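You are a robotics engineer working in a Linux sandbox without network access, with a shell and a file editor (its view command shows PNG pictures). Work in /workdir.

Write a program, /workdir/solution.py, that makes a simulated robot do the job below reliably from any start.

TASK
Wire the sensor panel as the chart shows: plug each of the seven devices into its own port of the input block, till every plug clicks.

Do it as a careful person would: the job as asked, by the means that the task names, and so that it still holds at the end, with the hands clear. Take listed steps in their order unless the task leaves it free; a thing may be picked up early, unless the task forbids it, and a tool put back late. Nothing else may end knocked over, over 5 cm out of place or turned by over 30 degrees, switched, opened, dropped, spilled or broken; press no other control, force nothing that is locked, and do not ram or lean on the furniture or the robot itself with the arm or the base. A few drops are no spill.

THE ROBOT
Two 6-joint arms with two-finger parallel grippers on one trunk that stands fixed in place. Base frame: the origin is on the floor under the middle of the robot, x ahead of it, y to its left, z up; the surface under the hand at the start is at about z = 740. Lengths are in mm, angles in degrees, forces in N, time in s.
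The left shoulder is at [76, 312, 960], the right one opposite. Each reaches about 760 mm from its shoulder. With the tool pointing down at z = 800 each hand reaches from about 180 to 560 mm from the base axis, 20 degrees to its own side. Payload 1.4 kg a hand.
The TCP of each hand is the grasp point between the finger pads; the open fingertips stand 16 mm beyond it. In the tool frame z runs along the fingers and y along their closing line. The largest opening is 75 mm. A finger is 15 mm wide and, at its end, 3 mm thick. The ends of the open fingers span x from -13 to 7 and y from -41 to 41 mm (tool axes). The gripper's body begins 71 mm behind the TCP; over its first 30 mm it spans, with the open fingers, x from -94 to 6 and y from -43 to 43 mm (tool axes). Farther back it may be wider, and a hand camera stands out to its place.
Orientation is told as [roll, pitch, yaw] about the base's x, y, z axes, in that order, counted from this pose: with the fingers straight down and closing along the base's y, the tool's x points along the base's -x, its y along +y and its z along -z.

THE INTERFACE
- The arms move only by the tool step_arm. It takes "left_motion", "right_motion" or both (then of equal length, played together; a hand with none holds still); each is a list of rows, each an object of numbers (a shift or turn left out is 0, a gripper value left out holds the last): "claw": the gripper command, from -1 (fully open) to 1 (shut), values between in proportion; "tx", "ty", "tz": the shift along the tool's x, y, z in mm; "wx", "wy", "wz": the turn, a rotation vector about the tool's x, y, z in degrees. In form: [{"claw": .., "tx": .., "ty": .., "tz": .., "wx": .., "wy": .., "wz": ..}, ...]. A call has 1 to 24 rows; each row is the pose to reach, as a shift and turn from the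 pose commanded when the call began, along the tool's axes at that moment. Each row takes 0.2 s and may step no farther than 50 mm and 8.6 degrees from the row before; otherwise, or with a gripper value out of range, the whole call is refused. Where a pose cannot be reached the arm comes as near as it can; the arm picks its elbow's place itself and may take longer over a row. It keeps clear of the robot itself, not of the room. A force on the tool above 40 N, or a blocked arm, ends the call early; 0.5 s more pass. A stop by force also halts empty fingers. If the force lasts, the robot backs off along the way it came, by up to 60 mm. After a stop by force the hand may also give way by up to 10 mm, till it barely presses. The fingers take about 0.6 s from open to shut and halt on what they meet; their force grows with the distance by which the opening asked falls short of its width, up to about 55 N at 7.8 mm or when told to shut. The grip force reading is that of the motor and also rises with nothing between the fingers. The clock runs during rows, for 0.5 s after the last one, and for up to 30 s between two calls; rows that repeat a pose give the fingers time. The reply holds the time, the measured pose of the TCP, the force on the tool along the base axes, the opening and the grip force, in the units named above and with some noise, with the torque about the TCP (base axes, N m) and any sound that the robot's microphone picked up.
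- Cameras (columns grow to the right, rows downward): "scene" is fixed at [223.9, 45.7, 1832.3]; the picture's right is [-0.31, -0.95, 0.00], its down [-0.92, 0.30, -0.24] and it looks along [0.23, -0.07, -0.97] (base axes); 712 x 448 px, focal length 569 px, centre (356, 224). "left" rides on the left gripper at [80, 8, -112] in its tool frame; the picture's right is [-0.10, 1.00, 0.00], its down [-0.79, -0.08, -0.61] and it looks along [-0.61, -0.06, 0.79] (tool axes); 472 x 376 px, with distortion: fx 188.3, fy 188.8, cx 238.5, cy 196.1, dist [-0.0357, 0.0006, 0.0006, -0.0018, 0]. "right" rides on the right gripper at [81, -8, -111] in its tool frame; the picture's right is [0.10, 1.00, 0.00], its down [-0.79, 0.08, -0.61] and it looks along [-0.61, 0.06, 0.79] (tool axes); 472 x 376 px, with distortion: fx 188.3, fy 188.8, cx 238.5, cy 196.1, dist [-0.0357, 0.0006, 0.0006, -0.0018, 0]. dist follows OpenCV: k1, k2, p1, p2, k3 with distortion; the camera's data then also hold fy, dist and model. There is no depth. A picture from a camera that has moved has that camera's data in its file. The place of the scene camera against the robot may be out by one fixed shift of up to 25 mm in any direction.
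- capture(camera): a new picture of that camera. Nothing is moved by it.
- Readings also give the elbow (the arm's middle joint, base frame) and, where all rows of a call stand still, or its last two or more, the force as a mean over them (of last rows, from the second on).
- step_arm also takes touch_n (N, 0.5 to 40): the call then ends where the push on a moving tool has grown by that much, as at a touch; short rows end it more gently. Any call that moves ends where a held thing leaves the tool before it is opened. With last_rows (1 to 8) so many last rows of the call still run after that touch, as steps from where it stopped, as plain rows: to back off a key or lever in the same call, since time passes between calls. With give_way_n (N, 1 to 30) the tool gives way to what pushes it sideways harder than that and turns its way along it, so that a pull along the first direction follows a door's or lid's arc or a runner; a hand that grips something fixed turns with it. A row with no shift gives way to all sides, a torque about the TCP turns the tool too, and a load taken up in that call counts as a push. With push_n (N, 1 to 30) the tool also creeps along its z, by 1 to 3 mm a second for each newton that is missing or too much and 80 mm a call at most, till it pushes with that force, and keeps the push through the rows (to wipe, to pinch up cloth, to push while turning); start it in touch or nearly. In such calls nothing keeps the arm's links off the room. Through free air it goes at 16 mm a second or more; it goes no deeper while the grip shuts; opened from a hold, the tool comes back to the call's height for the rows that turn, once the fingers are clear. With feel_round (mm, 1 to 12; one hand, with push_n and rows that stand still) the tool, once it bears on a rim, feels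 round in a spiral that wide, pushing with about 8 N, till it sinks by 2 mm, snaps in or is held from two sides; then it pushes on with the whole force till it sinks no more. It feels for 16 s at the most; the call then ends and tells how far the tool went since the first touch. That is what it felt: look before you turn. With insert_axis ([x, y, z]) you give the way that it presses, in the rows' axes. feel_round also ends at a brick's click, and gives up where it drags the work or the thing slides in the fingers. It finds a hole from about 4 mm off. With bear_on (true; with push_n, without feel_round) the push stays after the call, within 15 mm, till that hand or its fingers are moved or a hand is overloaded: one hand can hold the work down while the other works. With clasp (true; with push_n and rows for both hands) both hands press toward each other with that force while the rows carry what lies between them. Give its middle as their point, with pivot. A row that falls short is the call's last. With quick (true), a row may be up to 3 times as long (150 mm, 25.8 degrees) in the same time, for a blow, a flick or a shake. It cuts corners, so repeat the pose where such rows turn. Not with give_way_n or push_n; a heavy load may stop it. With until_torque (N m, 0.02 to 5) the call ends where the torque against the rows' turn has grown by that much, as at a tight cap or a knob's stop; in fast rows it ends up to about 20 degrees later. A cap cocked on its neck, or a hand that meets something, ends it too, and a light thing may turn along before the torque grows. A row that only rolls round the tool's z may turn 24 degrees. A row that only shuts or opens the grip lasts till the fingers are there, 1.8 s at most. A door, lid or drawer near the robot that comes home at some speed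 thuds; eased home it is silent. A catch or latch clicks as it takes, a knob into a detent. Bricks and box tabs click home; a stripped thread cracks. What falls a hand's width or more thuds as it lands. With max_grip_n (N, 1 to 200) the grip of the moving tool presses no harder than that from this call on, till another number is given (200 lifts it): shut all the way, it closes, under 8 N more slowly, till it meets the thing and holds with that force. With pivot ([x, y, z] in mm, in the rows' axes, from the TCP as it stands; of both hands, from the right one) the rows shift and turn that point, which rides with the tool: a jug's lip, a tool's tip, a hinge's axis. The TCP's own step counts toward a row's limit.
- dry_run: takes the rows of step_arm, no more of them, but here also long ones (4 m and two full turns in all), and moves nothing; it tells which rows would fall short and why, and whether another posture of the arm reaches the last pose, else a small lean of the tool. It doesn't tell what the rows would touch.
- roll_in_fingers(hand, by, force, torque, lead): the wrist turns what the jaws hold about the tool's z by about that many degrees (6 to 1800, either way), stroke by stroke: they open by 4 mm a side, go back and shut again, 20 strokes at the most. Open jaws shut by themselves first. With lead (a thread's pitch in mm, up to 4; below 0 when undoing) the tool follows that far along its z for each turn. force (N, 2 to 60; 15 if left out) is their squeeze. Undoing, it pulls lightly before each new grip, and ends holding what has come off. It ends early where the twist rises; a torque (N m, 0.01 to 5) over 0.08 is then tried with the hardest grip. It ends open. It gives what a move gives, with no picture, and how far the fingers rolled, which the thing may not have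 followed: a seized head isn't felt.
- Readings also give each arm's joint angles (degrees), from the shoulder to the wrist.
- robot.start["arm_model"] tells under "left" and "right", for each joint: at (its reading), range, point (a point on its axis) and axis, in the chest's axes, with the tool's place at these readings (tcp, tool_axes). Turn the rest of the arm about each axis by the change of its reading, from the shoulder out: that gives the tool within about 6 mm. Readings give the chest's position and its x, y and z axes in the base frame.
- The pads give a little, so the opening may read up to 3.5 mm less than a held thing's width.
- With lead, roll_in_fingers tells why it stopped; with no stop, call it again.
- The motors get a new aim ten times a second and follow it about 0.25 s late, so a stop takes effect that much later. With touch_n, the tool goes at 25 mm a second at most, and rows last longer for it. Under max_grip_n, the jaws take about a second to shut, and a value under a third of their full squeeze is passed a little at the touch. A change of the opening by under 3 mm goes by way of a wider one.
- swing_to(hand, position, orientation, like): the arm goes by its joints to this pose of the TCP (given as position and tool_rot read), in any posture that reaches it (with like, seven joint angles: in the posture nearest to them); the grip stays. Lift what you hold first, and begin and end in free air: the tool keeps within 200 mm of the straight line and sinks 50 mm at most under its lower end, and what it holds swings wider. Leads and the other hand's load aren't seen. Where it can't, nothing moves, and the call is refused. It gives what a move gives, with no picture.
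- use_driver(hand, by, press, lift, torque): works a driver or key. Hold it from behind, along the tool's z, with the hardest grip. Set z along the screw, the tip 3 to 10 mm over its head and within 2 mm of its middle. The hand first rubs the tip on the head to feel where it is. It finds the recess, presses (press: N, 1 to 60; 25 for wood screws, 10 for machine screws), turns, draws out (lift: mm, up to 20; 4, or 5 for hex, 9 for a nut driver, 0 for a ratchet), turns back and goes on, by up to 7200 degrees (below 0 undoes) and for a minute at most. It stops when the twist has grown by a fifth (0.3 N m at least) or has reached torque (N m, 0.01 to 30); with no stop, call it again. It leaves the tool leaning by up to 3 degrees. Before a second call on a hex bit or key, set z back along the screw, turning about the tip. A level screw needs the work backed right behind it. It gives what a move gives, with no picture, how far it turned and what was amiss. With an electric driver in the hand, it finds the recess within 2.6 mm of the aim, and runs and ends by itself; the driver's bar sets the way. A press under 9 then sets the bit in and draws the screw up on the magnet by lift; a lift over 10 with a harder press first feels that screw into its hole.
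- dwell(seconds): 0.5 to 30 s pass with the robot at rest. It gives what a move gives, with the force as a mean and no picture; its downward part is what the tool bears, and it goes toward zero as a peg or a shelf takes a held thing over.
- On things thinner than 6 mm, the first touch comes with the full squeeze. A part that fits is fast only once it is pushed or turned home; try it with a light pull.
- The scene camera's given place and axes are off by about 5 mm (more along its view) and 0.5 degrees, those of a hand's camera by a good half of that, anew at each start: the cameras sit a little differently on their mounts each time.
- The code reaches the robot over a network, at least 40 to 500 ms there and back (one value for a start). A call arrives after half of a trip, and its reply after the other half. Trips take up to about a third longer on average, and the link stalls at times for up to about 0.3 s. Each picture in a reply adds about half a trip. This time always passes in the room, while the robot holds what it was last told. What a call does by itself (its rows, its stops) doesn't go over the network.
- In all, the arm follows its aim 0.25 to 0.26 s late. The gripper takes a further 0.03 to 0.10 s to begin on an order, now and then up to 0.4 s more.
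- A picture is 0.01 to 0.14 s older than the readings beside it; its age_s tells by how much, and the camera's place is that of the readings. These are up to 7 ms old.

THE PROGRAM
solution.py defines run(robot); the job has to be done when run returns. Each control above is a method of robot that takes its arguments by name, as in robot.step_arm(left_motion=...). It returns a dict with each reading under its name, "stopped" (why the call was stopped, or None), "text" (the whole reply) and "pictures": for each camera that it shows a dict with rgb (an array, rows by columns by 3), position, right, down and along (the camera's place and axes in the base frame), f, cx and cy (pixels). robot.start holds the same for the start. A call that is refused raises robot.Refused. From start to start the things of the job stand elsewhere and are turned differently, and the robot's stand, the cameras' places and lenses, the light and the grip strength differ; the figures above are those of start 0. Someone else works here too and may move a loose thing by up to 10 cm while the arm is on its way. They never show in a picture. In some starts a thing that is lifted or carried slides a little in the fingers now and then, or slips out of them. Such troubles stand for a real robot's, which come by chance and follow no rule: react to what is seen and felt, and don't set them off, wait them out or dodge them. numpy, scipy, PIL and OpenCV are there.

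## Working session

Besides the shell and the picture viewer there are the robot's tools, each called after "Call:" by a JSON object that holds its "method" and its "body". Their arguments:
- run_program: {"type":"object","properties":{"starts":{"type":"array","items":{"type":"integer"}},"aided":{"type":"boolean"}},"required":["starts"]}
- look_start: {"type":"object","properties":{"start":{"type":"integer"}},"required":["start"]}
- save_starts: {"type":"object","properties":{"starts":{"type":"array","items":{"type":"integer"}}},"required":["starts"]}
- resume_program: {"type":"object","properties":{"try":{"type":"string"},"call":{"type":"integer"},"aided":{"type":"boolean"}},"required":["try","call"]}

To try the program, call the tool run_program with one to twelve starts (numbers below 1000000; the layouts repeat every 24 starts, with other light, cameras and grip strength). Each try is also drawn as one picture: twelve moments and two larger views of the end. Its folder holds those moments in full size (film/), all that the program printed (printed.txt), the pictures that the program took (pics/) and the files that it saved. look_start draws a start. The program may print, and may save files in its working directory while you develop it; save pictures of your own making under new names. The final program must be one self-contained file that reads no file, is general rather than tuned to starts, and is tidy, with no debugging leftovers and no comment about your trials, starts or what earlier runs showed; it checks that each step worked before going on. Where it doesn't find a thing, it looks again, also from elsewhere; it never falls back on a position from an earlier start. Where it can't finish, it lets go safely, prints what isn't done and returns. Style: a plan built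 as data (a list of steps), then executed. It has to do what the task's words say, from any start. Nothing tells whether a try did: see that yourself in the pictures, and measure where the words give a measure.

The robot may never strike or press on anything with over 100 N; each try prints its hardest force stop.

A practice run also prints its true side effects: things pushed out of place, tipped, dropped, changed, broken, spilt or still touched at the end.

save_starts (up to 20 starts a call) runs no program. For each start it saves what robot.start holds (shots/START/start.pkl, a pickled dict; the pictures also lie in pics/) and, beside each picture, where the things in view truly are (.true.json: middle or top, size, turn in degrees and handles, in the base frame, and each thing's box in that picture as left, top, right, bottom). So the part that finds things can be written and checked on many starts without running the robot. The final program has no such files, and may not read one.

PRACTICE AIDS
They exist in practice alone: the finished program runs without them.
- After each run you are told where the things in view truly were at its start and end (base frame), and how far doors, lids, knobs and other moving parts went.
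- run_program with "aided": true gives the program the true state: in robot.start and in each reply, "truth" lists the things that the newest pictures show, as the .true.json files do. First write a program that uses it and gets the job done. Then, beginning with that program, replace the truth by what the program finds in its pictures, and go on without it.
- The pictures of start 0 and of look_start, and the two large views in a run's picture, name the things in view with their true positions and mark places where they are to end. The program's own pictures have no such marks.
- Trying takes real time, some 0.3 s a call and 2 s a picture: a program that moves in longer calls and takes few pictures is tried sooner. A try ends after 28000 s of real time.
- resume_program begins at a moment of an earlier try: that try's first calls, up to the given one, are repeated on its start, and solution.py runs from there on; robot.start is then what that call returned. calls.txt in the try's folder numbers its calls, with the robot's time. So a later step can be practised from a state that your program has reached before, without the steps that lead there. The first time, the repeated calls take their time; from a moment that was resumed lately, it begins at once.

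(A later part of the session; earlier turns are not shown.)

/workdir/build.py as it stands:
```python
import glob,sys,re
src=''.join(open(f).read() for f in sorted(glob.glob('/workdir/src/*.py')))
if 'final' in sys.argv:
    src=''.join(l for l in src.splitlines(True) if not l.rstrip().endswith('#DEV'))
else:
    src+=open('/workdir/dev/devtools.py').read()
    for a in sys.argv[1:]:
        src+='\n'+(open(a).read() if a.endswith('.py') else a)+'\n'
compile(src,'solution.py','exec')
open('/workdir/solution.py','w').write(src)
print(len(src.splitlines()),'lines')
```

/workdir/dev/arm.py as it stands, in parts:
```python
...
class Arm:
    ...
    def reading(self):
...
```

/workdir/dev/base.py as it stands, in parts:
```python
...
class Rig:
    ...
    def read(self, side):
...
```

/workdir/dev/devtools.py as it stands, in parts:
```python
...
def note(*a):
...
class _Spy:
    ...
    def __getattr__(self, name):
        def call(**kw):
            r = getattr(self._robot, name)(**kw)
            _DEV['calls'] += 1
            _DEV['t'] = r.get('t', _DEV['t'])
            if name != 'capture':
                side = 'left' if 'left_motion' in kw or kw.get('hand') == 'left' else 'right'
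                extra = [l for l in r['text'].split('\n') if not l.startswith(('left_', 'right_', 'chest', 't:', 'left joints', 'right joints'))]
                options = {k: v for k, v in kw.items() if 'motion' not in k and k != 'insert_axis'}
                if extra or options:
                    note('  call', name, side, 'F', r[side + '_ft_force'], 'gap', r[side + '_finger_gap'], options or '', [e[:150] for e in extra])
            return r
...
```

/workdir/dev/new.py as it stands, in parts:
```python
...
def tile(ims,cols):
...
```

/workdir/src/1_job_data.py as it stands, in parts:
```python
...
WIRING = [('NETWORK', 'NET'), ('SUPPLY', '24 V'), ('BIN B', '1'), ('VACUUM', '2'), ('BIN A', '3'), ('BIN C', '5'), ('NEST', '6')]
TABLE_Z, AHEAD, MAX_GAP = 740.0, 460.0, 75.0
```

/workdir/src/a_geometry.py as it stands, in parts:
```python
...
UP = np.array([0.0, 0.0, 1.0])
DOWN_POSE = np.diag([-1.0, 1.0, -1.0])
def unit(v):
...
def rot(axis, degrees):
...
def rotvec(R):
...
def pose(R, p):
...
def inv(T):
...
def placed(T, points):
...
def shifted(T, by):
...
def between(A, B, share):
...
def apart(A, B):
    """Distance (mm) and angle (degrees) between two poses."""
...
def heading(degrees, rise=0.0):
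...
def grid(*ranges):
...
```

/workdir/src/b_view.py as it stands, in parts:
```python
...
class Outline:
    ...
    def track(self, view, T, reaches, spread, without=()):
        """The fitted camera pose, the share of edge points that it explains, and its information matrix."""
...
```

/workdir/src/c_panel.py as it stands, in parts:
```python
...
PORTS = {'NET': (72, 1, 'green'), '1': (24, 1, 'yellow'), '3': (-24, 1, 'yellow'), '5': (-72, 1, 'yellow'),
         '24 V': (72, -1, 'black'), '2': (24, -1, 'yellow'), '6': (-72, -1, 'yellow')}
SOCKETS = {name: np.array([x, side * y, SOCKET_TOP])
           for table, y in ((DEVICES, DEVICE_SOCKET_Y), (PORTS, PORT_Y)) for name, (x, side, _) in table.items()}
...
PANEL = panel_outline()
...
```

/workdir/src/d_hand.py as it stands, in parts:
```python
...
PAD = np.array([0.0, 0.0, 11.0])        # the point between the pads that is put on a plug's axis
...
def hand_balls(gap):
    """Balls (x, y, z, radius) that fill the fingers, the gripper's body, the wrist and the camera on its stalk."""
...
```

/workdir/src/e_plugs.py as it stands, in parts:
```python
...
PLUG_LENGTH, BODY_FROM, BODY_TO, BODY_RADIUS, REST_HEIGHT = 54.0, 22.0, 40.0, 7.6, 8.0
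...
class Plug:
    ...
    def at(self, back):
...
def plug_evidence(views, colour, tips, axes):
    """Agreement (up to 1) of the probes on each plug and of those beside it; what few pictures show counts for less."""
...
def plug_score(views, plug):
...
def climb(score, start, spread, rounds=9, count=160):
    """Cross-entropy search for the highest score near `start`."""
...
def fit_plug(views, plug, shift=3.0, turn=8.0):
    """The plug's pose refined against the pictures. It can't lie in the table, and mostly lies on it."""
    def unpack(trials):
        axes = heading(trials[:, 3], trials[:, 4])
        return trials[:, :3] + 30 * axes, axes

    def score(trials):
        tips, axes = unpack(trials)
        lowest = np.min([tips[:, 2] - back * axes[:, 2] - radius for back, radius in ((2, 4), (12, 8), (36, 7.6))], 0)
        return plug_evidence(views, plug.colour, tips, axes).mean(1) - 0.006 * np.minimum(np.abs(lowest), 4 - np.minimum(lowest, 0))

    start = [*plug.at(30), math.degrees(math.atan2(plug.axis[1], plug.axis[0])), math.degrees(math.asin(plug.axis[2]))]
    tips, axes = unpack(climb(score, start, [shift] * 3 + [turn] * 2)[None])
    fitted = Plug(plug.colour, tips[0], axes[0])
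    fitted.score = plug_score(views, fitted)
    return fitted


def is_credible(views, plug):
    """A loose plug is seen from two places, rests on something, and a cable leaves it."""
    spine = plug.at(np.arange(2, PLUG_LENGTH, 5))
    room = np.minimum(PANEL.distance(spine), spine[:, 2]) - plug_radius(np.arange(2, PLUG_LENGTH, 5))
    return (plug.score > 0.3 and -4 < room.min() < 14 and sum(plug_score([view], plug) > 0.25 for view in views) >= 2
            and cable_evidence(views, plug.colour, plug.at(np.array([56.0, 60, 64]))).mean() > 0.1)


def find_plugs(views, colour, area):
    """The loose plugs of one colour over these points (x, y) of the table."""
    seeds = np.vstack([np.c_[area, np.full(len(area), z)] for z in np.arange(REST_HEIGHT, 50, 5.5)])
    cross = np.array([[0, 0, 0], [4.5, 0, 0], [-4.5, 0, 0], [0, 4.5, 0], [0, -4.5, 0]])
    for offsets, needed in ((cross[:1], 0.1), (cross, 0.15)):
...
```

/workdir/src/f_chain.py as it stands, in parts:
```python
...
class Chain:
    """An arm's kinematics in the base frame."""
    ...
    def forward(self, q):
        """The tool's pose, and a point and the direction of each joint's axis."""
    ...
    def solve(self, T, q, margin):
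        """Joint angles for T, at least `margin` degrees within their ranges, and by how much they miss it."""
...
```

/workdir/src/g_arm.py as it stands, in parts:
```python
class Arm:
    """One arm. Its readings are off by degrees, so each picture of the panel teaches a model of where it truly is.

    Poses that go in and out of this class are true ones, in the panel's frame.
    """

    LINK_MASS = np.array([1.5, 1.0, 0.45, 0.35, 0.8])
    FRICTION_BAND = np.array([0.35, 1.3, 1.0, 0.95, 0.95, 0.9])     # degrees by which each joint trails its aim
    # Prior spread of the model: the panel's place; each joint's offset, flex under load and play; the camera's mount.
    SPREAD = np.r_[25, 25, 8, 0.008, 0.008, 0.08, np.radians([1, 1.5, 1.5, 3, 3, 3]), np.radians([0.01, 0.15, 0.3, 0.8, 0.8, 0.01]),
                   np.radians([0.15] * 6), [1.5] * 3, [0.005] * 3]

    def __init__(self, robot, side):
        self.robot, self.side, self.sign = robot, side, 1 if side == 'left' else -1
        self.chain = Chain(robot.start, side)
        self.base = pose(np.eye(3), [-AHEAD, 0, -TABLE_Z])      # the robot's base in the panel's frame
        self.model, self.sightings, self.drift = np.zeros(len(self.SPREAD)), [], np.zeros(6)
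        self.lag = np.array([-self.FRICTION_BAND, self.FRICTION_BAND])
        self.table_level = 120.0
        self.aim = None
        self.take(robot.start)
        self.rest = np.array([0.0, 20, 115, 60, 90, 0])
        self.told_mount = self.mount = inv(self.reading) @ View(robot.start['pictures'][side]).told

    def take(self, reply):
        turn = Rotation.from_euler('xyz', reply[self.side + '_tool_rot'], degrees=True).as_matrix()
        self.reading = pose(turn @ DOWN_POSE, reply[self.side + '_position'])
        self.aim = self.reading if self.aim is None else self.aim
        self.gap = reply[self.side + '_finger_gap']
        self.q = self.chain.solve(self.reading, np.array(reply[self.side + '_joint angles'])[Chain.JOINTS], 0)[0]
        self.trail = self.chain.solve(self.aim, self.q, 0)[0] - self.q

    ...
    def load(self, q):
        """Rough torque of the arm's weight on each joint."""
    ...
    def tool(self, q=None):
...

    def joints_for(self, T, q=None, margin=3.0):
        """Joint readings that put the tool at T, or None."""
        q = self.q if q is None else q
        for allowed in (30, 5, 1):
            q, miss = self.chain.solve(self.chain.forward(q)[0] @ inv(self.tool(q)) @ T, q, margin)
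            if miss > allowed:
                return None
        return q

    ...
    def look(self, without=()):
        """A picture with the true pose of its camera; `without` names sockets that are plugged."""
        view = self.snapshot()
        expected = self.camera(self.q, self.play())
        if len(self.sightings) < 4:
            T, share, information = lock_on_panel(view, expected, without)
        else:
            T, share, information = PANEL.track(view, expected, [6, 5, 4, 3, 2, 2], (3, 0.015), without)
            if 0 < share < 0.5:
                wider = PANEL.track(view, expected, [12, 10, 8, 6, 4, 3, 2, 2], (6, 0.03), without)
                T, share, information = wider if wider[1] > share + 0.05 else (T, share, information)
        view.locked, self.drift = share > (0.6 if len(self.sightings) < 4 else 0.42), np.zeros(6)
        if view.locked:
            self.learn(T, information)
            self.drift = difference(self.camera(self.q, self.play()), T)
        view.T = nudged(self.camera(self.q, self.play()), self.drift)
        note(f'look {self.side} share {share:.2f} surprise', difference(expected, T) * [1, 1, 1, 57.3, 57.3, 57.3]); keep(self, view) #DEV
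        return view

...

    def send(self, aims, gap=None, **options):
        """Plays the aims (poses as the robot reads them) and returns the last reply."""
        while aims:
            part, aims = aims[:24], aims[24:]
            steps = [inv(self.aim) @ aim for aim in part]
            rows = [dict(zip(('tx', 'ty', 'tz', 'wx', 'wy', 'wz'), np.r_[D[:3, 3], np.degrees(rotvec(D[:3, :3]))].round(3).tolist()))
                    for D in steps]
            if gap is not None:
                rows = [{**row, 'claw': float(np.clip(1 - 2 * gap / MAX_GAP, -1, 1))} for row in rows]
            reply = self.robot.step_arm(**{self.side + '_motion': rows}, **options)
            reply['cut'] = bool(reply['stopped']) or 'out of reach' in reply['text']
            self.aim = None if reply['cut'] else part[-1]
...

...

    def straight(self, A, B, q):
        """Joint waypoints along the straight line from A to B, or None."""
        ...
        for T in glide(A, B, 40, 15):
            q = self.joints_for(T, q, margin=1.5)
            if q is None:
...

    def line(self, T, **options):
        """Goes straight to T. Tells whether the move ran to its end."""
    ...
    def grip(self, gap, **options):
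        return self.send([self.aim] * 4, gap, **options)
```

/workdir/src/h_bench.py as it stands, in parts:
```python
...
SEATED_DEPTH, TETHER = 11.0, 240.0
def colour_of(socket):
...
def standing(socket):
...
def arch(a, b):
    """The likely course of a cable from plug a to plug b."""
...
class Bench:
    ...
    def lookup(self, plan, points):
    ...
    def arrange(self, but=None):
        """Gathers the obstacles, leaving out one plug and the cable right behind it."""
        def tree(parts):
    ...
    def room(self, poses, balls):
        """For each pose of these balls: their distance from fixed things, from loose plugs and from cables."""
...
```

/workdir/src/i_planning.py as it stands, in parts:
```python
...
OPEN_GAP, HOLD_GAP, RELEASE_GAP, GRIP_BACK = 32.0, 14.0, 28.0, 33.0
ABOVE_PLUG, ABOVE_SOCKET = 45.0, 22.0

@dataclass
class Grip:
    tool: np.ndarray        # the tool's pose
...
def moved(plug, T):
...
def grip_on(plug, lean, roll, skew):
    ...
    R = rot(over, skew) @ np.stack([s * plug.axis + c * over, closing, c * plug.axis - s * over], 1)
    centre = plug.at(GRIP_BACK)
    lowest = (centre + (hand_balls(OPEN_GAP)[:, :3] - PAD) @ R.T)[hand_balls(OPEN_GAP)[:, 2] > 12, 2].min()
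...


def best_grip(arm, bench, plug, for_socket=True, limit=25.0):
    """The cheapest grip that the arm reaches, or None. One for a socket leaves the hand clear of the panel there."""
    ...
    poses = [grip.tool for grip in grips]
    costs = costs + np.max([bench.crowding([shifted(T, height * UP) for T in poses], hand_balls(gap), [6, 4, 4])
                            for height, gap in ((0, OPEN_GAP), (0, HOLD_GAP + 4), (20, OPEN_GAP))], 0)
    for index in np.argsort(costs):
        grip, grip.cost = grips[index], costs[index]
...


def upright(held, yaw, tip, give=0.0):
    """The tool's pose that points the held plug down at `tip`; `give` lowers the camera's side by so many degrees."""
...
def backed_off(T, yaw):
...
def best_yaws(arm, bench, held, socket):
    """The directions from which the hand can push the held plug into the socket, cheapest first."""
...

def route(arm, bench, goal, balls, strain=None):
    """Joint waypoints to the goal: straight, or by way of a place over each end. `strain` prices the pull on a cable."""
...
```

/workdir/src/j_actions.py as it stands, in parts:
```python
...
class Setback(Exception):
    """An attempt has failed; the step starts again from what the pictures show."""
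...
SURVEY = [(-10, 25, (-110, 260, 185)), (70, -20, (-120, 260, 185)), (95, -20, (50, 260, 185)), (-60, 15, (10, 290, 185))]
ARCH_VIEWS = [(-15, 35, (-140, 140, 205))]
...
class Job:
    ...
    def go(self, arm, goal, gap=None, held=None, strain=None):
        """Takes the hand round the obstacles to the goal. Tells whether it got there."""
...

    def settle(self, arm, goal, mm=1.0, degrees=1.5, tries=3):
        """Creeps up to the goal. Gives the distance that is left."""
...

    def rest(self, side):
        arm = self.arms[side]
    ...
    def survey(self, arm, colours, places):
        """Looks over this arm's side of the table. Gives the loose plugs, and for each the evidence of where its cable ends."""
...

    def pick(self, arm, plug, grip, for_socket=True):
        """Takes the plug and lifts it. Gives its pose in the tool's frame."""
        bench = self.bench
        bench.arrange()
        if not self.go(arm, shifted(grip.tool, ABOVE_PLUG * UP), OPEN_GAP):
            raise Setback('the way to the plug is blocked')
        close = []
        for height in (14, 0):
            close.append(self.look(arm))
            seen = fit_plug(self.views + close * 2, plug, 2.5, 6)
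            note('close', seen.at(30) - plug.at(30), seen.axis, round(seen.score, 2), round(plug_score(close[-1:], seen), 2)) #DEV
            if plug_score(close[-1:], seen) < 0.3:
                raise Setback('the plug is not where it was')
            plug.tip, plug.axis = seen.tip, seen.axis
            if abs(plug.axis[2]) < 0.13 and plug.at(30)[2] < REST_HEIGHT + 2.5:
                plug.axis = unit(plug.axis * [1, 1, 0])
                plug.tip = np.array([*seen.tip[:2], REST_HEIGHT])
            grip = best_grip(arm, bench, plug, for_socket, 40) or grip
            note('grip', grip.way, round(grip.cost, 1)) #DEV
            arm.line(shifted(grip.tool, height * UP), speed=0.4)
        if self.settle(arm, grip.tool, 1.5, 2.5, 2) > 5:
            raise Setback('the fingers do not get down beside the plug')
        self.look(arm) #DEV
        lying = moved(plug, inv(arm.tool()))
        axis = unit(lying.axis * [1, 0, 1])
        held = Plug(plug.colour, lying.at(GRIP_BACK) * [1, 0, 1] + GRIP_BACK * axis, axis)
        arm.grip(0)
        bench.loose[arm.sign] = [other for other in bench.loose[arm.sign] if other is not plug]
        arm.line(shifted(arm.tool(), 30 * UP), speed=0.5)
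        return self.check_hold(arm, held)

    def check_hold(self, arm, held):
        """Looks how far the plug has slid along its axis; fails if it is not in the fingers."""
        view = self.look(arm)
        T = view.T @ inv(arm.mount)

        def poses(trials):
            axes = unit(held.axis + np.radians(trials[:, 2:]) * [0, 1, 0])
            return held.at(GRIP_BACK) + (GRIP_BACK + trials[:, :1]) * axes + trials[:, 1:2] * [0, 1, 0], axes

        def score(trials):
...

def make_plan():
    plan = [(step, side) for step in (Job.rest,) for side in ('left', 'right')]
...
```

```bash
cd /workdir; cat > tmp/ed.py <<'E'
def sub(f,a,b):
    f='/workdir/src/'+f; s=open(f).read(); assert s.count(a)==1,(f,s.count(a),a); open(f,'w').write(s.replace(a,b))
def cut(f,a,b,new):
    "replace from a up to (not including) b"
    f='/workdir/src/'+f; s=open(f).read(); assert s.count(a)==1,(f,s.count(a),a); i=s.index(a); j=s.index(b,i+1) if b else len(s); open(f,'w').write(s[:i]+new+s[j:])
E
python3 - <<'E'
exec(open('/workdir/tmp/ed.py').read())
sub('g_arm.py','''    FRICTION_BAND = np.array([0.35, 1.3, 1.0, 0.95, 0.95, 0.9])     # degrees by which each joint trails its aim
''','''    YIELD = np.degrees(1 / np.array([80, 80, 80, 40, 10, 10]))      # degrees per N m
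    IDLE_FRICTION = np.array([0.42, 0.33, 0.38, 0.68, 0.72, 0.78])      # degrees by which an unloaded joint trails its aim
''')
sub('g_arm.py','''        self.lag = np.array([-self.FRICTION_BAND, self.FRICTION_BAND])
''','''        self.sag, self.stickiness = np.zeros(6), np.ones(6)
''')
sub('g_arm.py','''        self.aim = None
        self.take(robot.start)
''','''        self.aim, self.aim_is_sure = None, False
        self.take(robot.start)
''')
sub('g_arm.py','''        self.q = self.chain.solve(self.reading, np.array(reply[self.side + '_joint angles'])[Chain.JOINTS], 0)[0]
''','''        self.joints = list(reply[self.side + '_joint angles'])
        self.q = self.chain.solve(self.reading, np.array(self.joints)[Chain.JOINTS], 0)[0]
''')
cut('g_arm.py','''            T, share, information = PANEL.track(view, expected, [6, 5''','''        view.locked, self.drift''','''            spread = (3, 0.015) if len(self.sightings) < 8 else (1.2, 0.005)
            T, share, information = PANEL.track(view, expected, [5, 4, 3, 2, 2], spread, without)
            if 0 < share < 0.5:
                wider = PANEL.track(view, expected, [12, 10, 8, 6, 4, 3, 2, 2], (6, 0.03), without)
                T, share, information = wider if wider[1] > share + 0.15 else (T, share, information)
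''')
cut('g_arm.py','    def send(','    def straight(','''    def confirm_aim(self):
        """Rows count from the robot's commanded pose, which no reading tells. A swing to where the hand is sets it."""
        angles = Rotation.from_matrix(self.reading[:3, :3] @ DOWN_POSE).as_euler('xyz', degrees=True)
        try:
            reply = self.robot.swing_to(hand=self.side, position=self.reading[:3, 3].tolist(), orientation=angles.tolist(), like=self.joints)
        except self.robot.Refused as why:
            note('swing refused', why) #DEV
            return
        self.aim, self.aim_is_sure = self.reading, not reply['stopped']
        self.take(reply)

    def send(self, aims, gap=None, **options):
        """Plays the aims (poses as the robot reads them), split into rows of allowed length. Returns the last reply."""
        poses = [self.aim]
        for aim in aims:
            last, (mm, degrees) = poses[-1], apart(poses[-1], aim)
            parts = math.ceil(max(mm / 48, degrees / 8.3, 1e-6))
            poses += [between(last, aim, (i + 1) / parts) for i in range(parts)]
        for first in range(1, len(poses), 24):
            part = poses[first:first + 24]
            rows = [dict(zip(('tx', 'ty', 'tz', 'wx', 'wy', 'wz'), np.r_[D[:3, 3], np.degrees(rotvec(D[:3, :3]))].round(4).tolist()))
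                    for D in inv(self.aim) @ np.array(part)]
            if gap is not None:
                rows = [{**row, 'claw': float(np.clip(1 - 2 * gap / MAX_GAP, -1, 1))} for row in rows]
            reply = self.robot.step_arm(**{self.side + '_motion': rows}, **options)
            reply['cut'] = bool(reply['stopped']) or 'out of reach' in reply['text']
            self.aim, self.aim_is_sure = (None, False) if reply['cut'] else (part[-1], self.aim_is_sure)
            self.take(reply)
            if reply['cut']:
                break
        return reply

    def friction(self, q, torque=0.0):
        """Degrees by which each joint trails a moving aim."""
        return self.stickiness * (self.IDLE_FRICTION + 0.16 * self.YIELD * np.abs(self.load(q) + torque))

    def aim_at(self, q):
        return self.chain.forward(np.clip(q + self.sag, self.chain.low + 1, self.chain.high - 1))[0]

    def follow(self, path, gap=None, speed=1.0, free=True, **options):
        """Goes through the joint waypoints, each joint's aim leading by its friction. `free`: it ends in free air."""
        if not self.aim_is_sure:
            self.confirm_aim()
        aims, before = [], self.q
        for q in path:
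            step = q - before
            mm, degrees = apart(self.chain.forward(before)[0], self.chain.forward(q)[0])
            count = max(1, math.ceil(max(mm / 42, degrees / 7.5, np.abs(step).max() / 9) / speed))
            way = np.clip(step / 0.12, -1, 1)
            lead = way * self.friction(q)
            aims += [self.aim_at(before + share * step + lead) for share in np.arange(1, count + 1) / count]
            before = q
        reply = self.send(aims + aims[-1:], gap, **options)
        miss = np.clip(before - self.q, -1, 1)
        note('  follow', int(free), 'miss', before - self.q, 'way', way.round(), 'sag', self.sag, 'stick', self.stickiness, 'q', self.q.round()) #DEV
        if free and not reply['cut']:
            self.sag = np.clip(0.9 * self.sag + 0.45 * miss, -1.5, 1.5)
            self.stickiness = np.clip(self.stickiness + 0.08 * miss * way, 0.6, 1.6)
        return reply

    def press(self, point, force, rows=5):
        """Leans on what the point touches with this force. The joints are springs: each one's aim leads by its share."""
        _, origins, axes = self.chain.forward(self.q)
        torque = np.cross(axes, placed(inv(self.base), point) - origins) @ (self.base[:3, :3].T @ force) / 1000
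        lead = self.YIELD * torque + np.clip(torque / 0.5, -1, 1) * self.friction(self.q, -torque)
        aim = self.aim_at(self.q + lead)
        return self.send([between(self.aim, aim, share) for share in np.arange(1, rows + 1) / rows] + [aim])

    def relax(self):
        self.send([between(self.aim, self.aim_at(self.q), share) for share in (0.3, 0.6, 1, 1)])

''')
sub('g_arm.py','margin=1.5)','margin=2.5)')
sub('g_arm.py','def joints_for(self, T, q=None, margin=3.0)','def joints_for(self, T, q=None, margin=4.0)')
sub('g_arm.py',"return self.send([self.aim] * 4, gap, **options)","return self.send([self.aim] * 3, gap, **options)")

# grips
cut('i_planning.py','    centre = plug.at(GRIP_BACK)','def best_grip','''    fingertips = hand_balls(OPEN_GAP)[hand_balls(OPEN_GAP)[:, 2] > 12, :3]
    lowest = plug.at(GRIP_BACK)[2] + ((fingertips - PAD) @ R[2]).min()
    raised = np.clip(-lowest, -2.5, 2.5) * over
    axis = np.array([s, 0, c])
    return Grip(pose(R, plug.at(GRIP_BACK) + raised - R @ PAD), Plug(plug.colour, PAD - raised @ R + GRIP_BACK * axis, axis))


''')
cut('i_planning.py','    for index in np.argsort(costs):','def upright','''    best = None
    for index in np.argsort(costs)[:70]:
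        if costs[index] > limit:
            break
        grip = grips[index]
        q = arm.joints_for(grip.tool, arm.rest)
        if q is not None:
            grip.cost = costs[index] + (max(60 - q[2], 0) / 12) ** 2
            grip.way = np.r_[ways[index], q[2]].round() #DEV
            if grip.cost < limit and arm.joints_for(shifted(grip.tool, ABOVE_PLUG * UP), q) is not None:
                best, limit = grip, grip.cost
    return best


''')
sub('i_planning.py','for_socket=True, limit=25.0','for_socket=True, limit=14.0')
sub('i_planning.py','hand_balls(gap), [6, 4, 4])','hand_balls(gap), [5, 4, 4])')
sub('i_planning.py','def route(','''def lay_down_pose(arm, bench, held, anchor=None):
    """Where to put the held plug down so that it can be taken for a socket: in the open, its nose not away from the robot."""
    now = moved(held, arm.tool())
    level = Rotation.align_vectors([now.axis * [1, 1, 0]], [now.axis])[0].as_matrix() @ arm.tool()[:3, :3]
    pointing = math.degrees(math.atan2(now.axis[1], now.axis[0]))
    ways = grid(np.arange(-190, 91, 28), arm.sign * np.arange(215, 380, 27), np.arange(100, 261, 20))
    centres, axes = np.c_[ways[:, :2], np.full(len(ways), REST_HEIGHT + 2)], heading(ways[:, 2])
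    spare = np.min([np.minimum(bench.lookup(bench.from_edge, centres + ahead * axes) - 15,
                               np.min([tree.query(centres + ahead * axes)[0] for tree in (bench.movable, bench.bendable)], 0))
                    for ahead in (-20, 0, 25)], 0)
    turn = (ways[:, 2] - pointing + 180) % 360 - 180
    costs = (np.maximum(35 - spare, 0) / 8) ** 2 + np.linalg.norm(centres - now.at(GRIP_BACK), axis=1) / 60 + (turn / 90) ** 2 + ((ways[:, 2] - 180) / 70) ** 2
    if anchor is not None:
        away = (centres - anchor) * [1, 1, 0]
        costs += ((np.linalg.norm(away, axis=1) - 200) / 25) ** 2 + 3 * (1 - (unit(away) * axes).sum(1))
    for index in np.argsort(costs)[:60]:
        R = rot(UP, turn[index]) @ level
        T = pose(R, centres[index] - R @ held.at(GRIP_BACK))
        T = shifted(T, max(0, 2 - (placed(T, hand_balls(HOLD_GAP)[:, :3])[:, 2] - hand_balls(HOLD_GAP)[:, 3]).min()) * UP)
        if bench.room([T], hand_balls(OPEN_GAP))[0, 0] > 2 and arm.joints_for(T, arm.rest) is not None:
            note('lay down', ways[index], round(costs[index], 1)) #DEV
            return T
    return None


def route(''')

cut('j_actions.py','    def settle(','    def rest(','''    def settle(self, arm, goal, point, allowed, tries=3):
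        """Creeps up to the goal, until a point of the tool is off by less than `allowed` (along x, y and z of the tool's heading)."""
        across = unit(goal[:3, 1] * [1, 1, 0])
        for left in range(tries, -1, -1):
            off = np.array([np.cross(across, UP), across, UP]) @ (placed(arm.tool(), point) - placed(goal, point))
            note('settle', off) #DEV
            if (np.abs(off) < allowed).all() or not left:
                return off
            arm.line(goal, speed=0.3)

''')
cut('j_actions.py','    def pick(','def make_plan','''    def pick(self, arm, plug, grip, for_socket=True):
        """Takes the plug and lifts it. Gives its pose in the tool's frame."""
        bench = self.bench
        bench.arrange()
        if not self.go(arm, shifted(grip.tool, ABOVE_PLUG * UP), OPEN_GAP):
            raise Setback('the way to the plug is blocked')
        close = self.look(arm)
        seen = fit_plug(self.views + [close] * 3, plug, 2.5, 6)
        note('close', seen.at(30) - plug.at(30), seen.axis, round(seen.score, 2), round(plug_score([close], seen), 2)) #DEV
        if plug_score([close], seen) < 0.2:
            raise Setback('the plug is not where it was')
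        plug.tip, plug.axis = seen.tip, seen.axis
        grip = best_grip(arm, bench, plug, for_socket, grip.cost + 6) or grip
        note('grip', grip.way, round(grip.cost, 1)) #DEV
        arm.line(shifted(grip.tool, 12 * UP), speed=0.4)
        self.settle(arm, shifted(grip.tool, 12 * UP), PAD, [2.5, 3.5, 5], 2)
        for deeper in (2, 7, 13):
            arm.line(shifted(grip.tool, -deeper * UP), speed=0.2, free=False)
            if arm.tool()[2, 3] < grip.tool[2, 3] + 1.5:
                break
        view = self.look(arm)
        lying = slide_plug(view, plug, np.array([plug.axis, np.cross(plug.axis, UP)]), [2.0, 2.0])
        note('at grip', lying.tip - plug.tip, round(lying.score, 2), 'tool off', arm.tool()[:3, 3] - grip.tool[:3, 3]) #DEV
        lying = moved(lying if lying.score > 0.2 else plug, inv(arm.tool()))
        axis = unit(lying.axis * [1, 0, 1])
        held = Plug(plug.colour, lying.at(GRIP_BACK) * [1, 0, 1] + GRIP_BACK * axis, axis)
        note('held back', round((held.tip - PAD) @ axis, 1), 'deep', round(np.cross(axis, held.tip - PAD)[1], 1), 'side', lying.at(GRIP_BACK)[1].round(1), 'lean', round(math.degrees(math.atan2(axis[0], axis[2])))) #DEV
        arm.grip(0)
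        bench.loose[arm.sign] = [other for other in bench.loose[arm.sign] if other is not plug]
        bench.cables[arm.sign] = [cable for cable in bench.cables[arm.sign] if np.linalg.norm(cable - plug.at(PLUG_LENGTH), axis=1).min() > 8]
        bench.arrange()
        arm.line(shifted(arm.tool(), 30 * UP), speed=0.5)
        return self.check_hold(arm, held)

    def check_hold(self, arm, held):
        """Looks how far the plug has slid along its axis; fails if it is not in the fingers."""
        view = self.look(arm)
        T = view.T @ inv(arm.mount)
        seen = moved(slide_plug(view, moved(held, T), (T[:3, :3] @ held.axis)[None], [5.0]), inv(T))
        note('hold gap', arm.gap, 'slide', round((seen.tip - held.tip) @ held.axis, 1), 'score', round(seen.score, 2), 'tip', seen.tip) #DEV
        if not 10 < arm.gap < 18.5:
            raise Setback('the plug is not in the fingers')
        return seen if seen.score > 0.25 else held

    def insert(self, arm, held, socket, strain):
        """Carries the held plug to the socket and pushes it home."""
        bench, mouth = self.bench, SOCKETS[socket]
        for yaw in best_yaws(arm, bench, held, socket)[:3]:
            if self.go(arm, upright(held, yaw, mouth + ABOVE_SOCKET * UP), held=held, strain=strain):
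                break
        else:
            raise Setback('the way to the socket is blocked')

        def tip():
            return rot(UP, -yaw) @ (placed(arm.tool(), held.tip) - mouth)
        for ahead in (-2.5, -6, 1, -2.5, -9, 4):
            held = self.check_hold(arm, held)
            goal = upright(held, yaw, mouth + ahead * heading(yaw))
            arm.line(shifted(goal, 6 * UP), speed=0.3)
            self.look(arm)
            self.settle(arm, shifted(goal, 6 * UP), held.tip, [1.8, 1.0, 4])
            note('before', socket, 'yaw', yaw, 'ahead', ahead, 'tip', tip()) #DEV
            arm.line(shifted(goal, -14 * UP), speed=0.08, free=False)
            self.look(arm)
            note('lowered tip', tip(), 'axis', rot(UP, -yaw) @ arm.tool()[:3, :3] @ held.axis) #DEV
            if tip()[2] < -3 and np.hypot(*tip()[:2]) < 10:
                for force in (6, 12, 18, 24):
                    reply = arm.press(placed(arm.tool(), held.tip), -force * UP)
                    note('pressed', force, 'F', reply[arm.side + '_ft_force'], 'tip', tip(), 'axis', rot(UP, -yaw) @ arm.tool()[:3, :3] @ held.axis, 'snap' in reply['text']) #DEV
                    if 'snap' in reply['text'] or reply['cut']:
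                        break
                self.look(arm) #DEV
                arm.relax()
                if 'snap' in reply['text']:
                    break
            arm.line(shifted(arm.tool(), (12 - tip()[2]) * UP), speed=0.3, free=False)
        else:
            raise Setback('the plug does not click')
        bench.plugged.append(socket)
        arm.grip(RELEASE_GAP)
        arm.line(backed_off(arm.tool(), yaw), speed=0.5)

    def lay_down(self, arm, held, anchor=None, strain=None):
        """Puts the held plug on the table, opens the fingers and lifts the hand."""
        goal = lay_down_pose(arm, self.bench, held, anchor)
        if goal is not None and self.go(arm, shifted(goal, 20 * UP), held=held, strain=strain):
            arm.line(goal, speed=0.3, free=False)
        arm.grip(OPEN_GAP)
        arm.line(shifted(arm.tool(), 45 * UP), speed=0.5)

    def plug_in(self, socket, mate):
        """Plugs a lead into the socket: the one that hangs from the socket `mate` if that is plugged, else a free one."""
        side = 'left' if SOCKETS[socket][1] > 0 else 'right'
        arm, bench, colour = self.arms[side], self.bench, colour_of(socket)
        tethered = mate in bench.plugged
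        if socket in PORTS and not tethered: return False #DEV
        anchor = standing(mate).at(PLUG_LENGTH) if tethered else None
        colours = {colour_of(device) for device, port in WIRING if SOCKETS[device][1] * arm.sign > 0 and port not in bench.plugged}
        self.rest('left' if side == 'right' else 'right')
        for attempt in range(4):
            held = None

            def strain(T):
                return (max(np.linalg.norm(placed(T, held.at(PLUG_LENGTH)) - anchor) - TETHER + 30, 0) / 10) ** 2 if tethered else 0.0
            try:
                plugs, links = self.survey(arm, sorted(colours), SURVEY + ARCH_VIEWS * tethered)
                ties = [max(links.get((number, mate), -1), links.get((mate, number), -1)) for number in range(len(plugs))]
                wanted = [plug for plug in plugs if plug.colour == colour]
                if tethered and wanted:
                    tie, plug = max(((tie + 0.1 * plug.score, plug) for tie, plug in zip(ties, plugs) if plug in wanted), key=lambda pair: pair[0])
                    wanted = [plug] * bool(tie > 0.2 or colour != 'yellow')
                for for_socket in (True, False):
                    choices = [(plug, best_grip(arm, bench, plug, for_socket, 14 if for_socket else 40)) for plug in wanted]
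                    note('choices', for_socket, [(plugs.index(p), g and (g.way, round(g.cost, 1))) for p, g in choices]) #DEV
                    choices = [(plug, grip) for plug, grip in choices if grip]
                    if choices:
                        break
                else:
                    raise Setback('no plug can be taken')
                plug, grip = min(choices, key=lambda choice: choice[1].cost - 5 * choice[0].score)
                held = self.pick(arm, plug, grip, for_socket)
                if not for_socket:
                    raise Setback('the plug lies awkwardly')
                self.insert(arm, held, socket, strain)
                if tethered:
                    bench.arches[mate, socket] = arch(standing(mate), standing(socket))
                return True
            except Setback as setback:
                note('SETBACK', socket, setback) #DEV
                if held is not None and arm.gap > 5:
                    self.lay_down(arm, held, anchor, strain)
                else:
                    arm.grip(OPEN_GAP)
        return False


''')
sub('e_plugs.py','@dataclass\nclass Plug:','@dataclass(eq=False)\nclass Plug:')
sub('e_plugs.py','''    fitted = Plug(plug.colour, tips[0], axes[0])
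    fitted.score = plug_score(views, fitted)
    return fitted
''','''    fitted = Plug(plug.colour, tips[0], axes[0])
    fitted.score = plug_score(views, fitted)
    if abs(fitted.axis[2] - 0.07) < 0.1 and fitted.at(30)[2] < REST_HEIGHT + 2:
        fitted.axis = unit(fitted.axis * [1, 1, 0])
        fitted.tip = np.array([*fitted.tip[:2], REST_HEIGHT])
    return fitted


def slide_plug(view, plug, directions, spread):
    """The plug shifted along these directions only, to where one picture shows it."""
    def score(shifts):
        evidence = plug_evidence([view], plug.colour, plug.tip + shifts @ directions, np.tile(plug.axis, (len(shifts), 1)))
        return evidence.mean(1) - ((shifts / spread) ** 2).sum(1) / 150

    best = climb(score, np.zeros(len(spread)), spread, rounds=5, count=80)
    return Plug(plug.colour, plug.tip + best @ directions, plug.axis, score(best[None])[0])
''')
s=open('/workdir/dev/devtools.py').read()
s=s.replace("'left_', 'right_', 'chest', 't:', 'left joints', 'right joints'))]","'left_', 'right_', 'chest', 't:', 'left joints', 'right joints', 'stops so far'))]").replace("if 'motion' not in k and k != 'insert_axis'}","if 'motion' not in k and k not in ('insert_axis', 'like', 'position', 'orientation')}")
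open('/workdir/dev/devtools.py','w').write(s)
E
python3 build.py "WIRING=WIRING[2:4]"
```

```text
1416 lines
```

Call:
{"method": "run_program", "body": {"starts": [16,5]}}

```text
start 16: the program ran to its end; ended at 868 s after 466 calls; force stops 12, the hardest at 49 N; side effects: none; picture: runs/014_start16/film.png
truly, at the start (base frame, mm): green lead middle [617.0, 403.0, 743.0]; green plug middle [629.0, 307.0, 748.0], turned -3.0 degrees; green plug middle [587.0, 311.0, 748.0], turned -3.0 degrees; yellow lead middle [492.0, 379.0, 743.0]; yellow plug middle [524.0, 288.0, 748.0], turned 9.0 degrees; yellow plug middle [483.0, 283.0, 748.0], turned 9.0 degrees; yellow lead middle [397.0, 358.0, 743.0]; yellow plug middle [429.0, 267.0, 748.0], turned 9.0 degrees; yellow plug middle [388.0, 262.0, 748.0], turned 9.0 degrees; yellow lead middle [295.0, 350.0, 743.0]; yellow plug middle [327.0, 259.0, 748.0], turned 9.0 degrees; yellow plug middle [285.0, 254.0, 748.0], turned 9.0 degrees; black lead middle [582.0, -289.0, 743.0]; black plug middle [595.0, -193.0, 748.0], turned 7.0 degrees; black plug middle [553.0, -197.0, 748.0], turned 7.0 degrees; yellow lead middle [491.0, -307.0, 743.0]
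truly, at the end (base frame, mm): green lead middle [617.0, 403.0, 743.0]; green plug middle [629.0, 307.0, 748.0], turned -3.0 degrees; green plug middle [587.0, 311.0, 748.0], turned -3.0 degrees; yellow lead middle [492.0, 379.0, 743.0]; yellow plug middle [524.0, 288.0, 748.0], turned 9.0 degrees; yellow plug middle [483.0, 283.0, 748.0], turned 9.0 degrees; yellow lead middle [397.0, 358.0, 743.0]; yellow plug middle [429.0, 267.0, 748.0], turned 9.0 degrees; yellow plug middle [388.0, 262.0, 748.0], turned 9.0 degrees; yellow lead middle [472.0, 217.0, 807.0]; yellow plug middle [450.0, 163.0, 792.0], turned -165.0 degrees; yellow plug middle [372.0, 228.0, 750.0], turned 102.0 degrees; black lead middle [582.0, -289.0, 743.0]; black plug middle [595.0, -193.0, 748.0], turned 7.0 degrees; black plug middle [553.0, -197.0, 748.0], turned 7.0 degrees; yellow lead middle [491.0, -307.0, 743.0]
Not done: plug_in 1 BIN B
Not done: plug_in 2 VACUUM

start 5: the program ran to its end; ended at 752 s after 480 calls; force stops 0; side effects: none; picture: runs/014_start5/film.png
truly, at the start (base frame, mm): green lead middle [621.0, 361.0, 743.0]; green plug middle [631.0, 265.0, 748.0], turned -4.0 degrees; green plug middle [590.0, 269.0, 748.0], turned -4.0 degrees; yellow lead middle [476.0, 293.0, 743.0]; yellow plug middle [514.0, 204.0, 748.0], turned 13.0 degrees; yellow plug middle [473.0, 197.0, 748.0], turned 13.0 degrees; yellow lead middle [407.0, 327.0, 743.0]; yellow plug middle [428.0, 233.0, 748.0], turned 2.0 degrees; yellow plug middle [386.0, 233.0, 748.0], turned 2.0 degrees; yellow lead middle [345.0, 191.0, 743.0]; yellow plug middle [352.0, 95.0, 748.0], turned -6.0 degrees; yellow plug middle [310.0, 101.0, 748.0], turned -6.0 degrees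; black lead middle [543.0, -357.0, 744.0]; black plug middle [610.0, -290.0, 748.0], turned -31.0 degrees; black plug middle [576.0, -265.0, 748.0], turned -29.0 degrees; yellow lead middle [490.0, -357.0, 745.0]
truly, at the end (base frame, mm): green lead middle [621.0, 361.0, 743.0]; green plug middle [631.0, 265.0, 748.0], turned -4.0 degrees; green plug middle [590.0, 269.0, 748.0], turned -4.0 degrees; yellow lead middle [476.0, 293.0, 743.0]; yellow plug middle [514.0, 204.0, 748.0], turned 13.0 degrees; yellow plug middle [473.0, 197.0, 748.0], turned 13.0 degrees; yellow lead middle [407.0, 325.0, 743.0]; yellow plug middle [428.0, 233.0, 748.0], turned 2.0 degrees; yellow plug middle [396.0, 231.0, 748.0], turned 8.0 degrees; yellow lead middle [469.0, 80.0, 807.0]; yellow plug middle [500.0, 6.0, 792.0], turned -27.0 degrees; yellow plug middle [450.0, 113.0, 792.0], turned -165.0 degrees; black lead middle [538.0, -239.0, 745.0]; black plug middle [624.0, -282.0, 748.0], turned -102.0 degrees; black plug middle [635.0, -241.0, 748.0], turned -103.0 degrees; yellow lead middle [518.0, -186.0, 762.0]
Not done: plug_in VACUUM 2
Not done: plug_in 2 VACUUM
```

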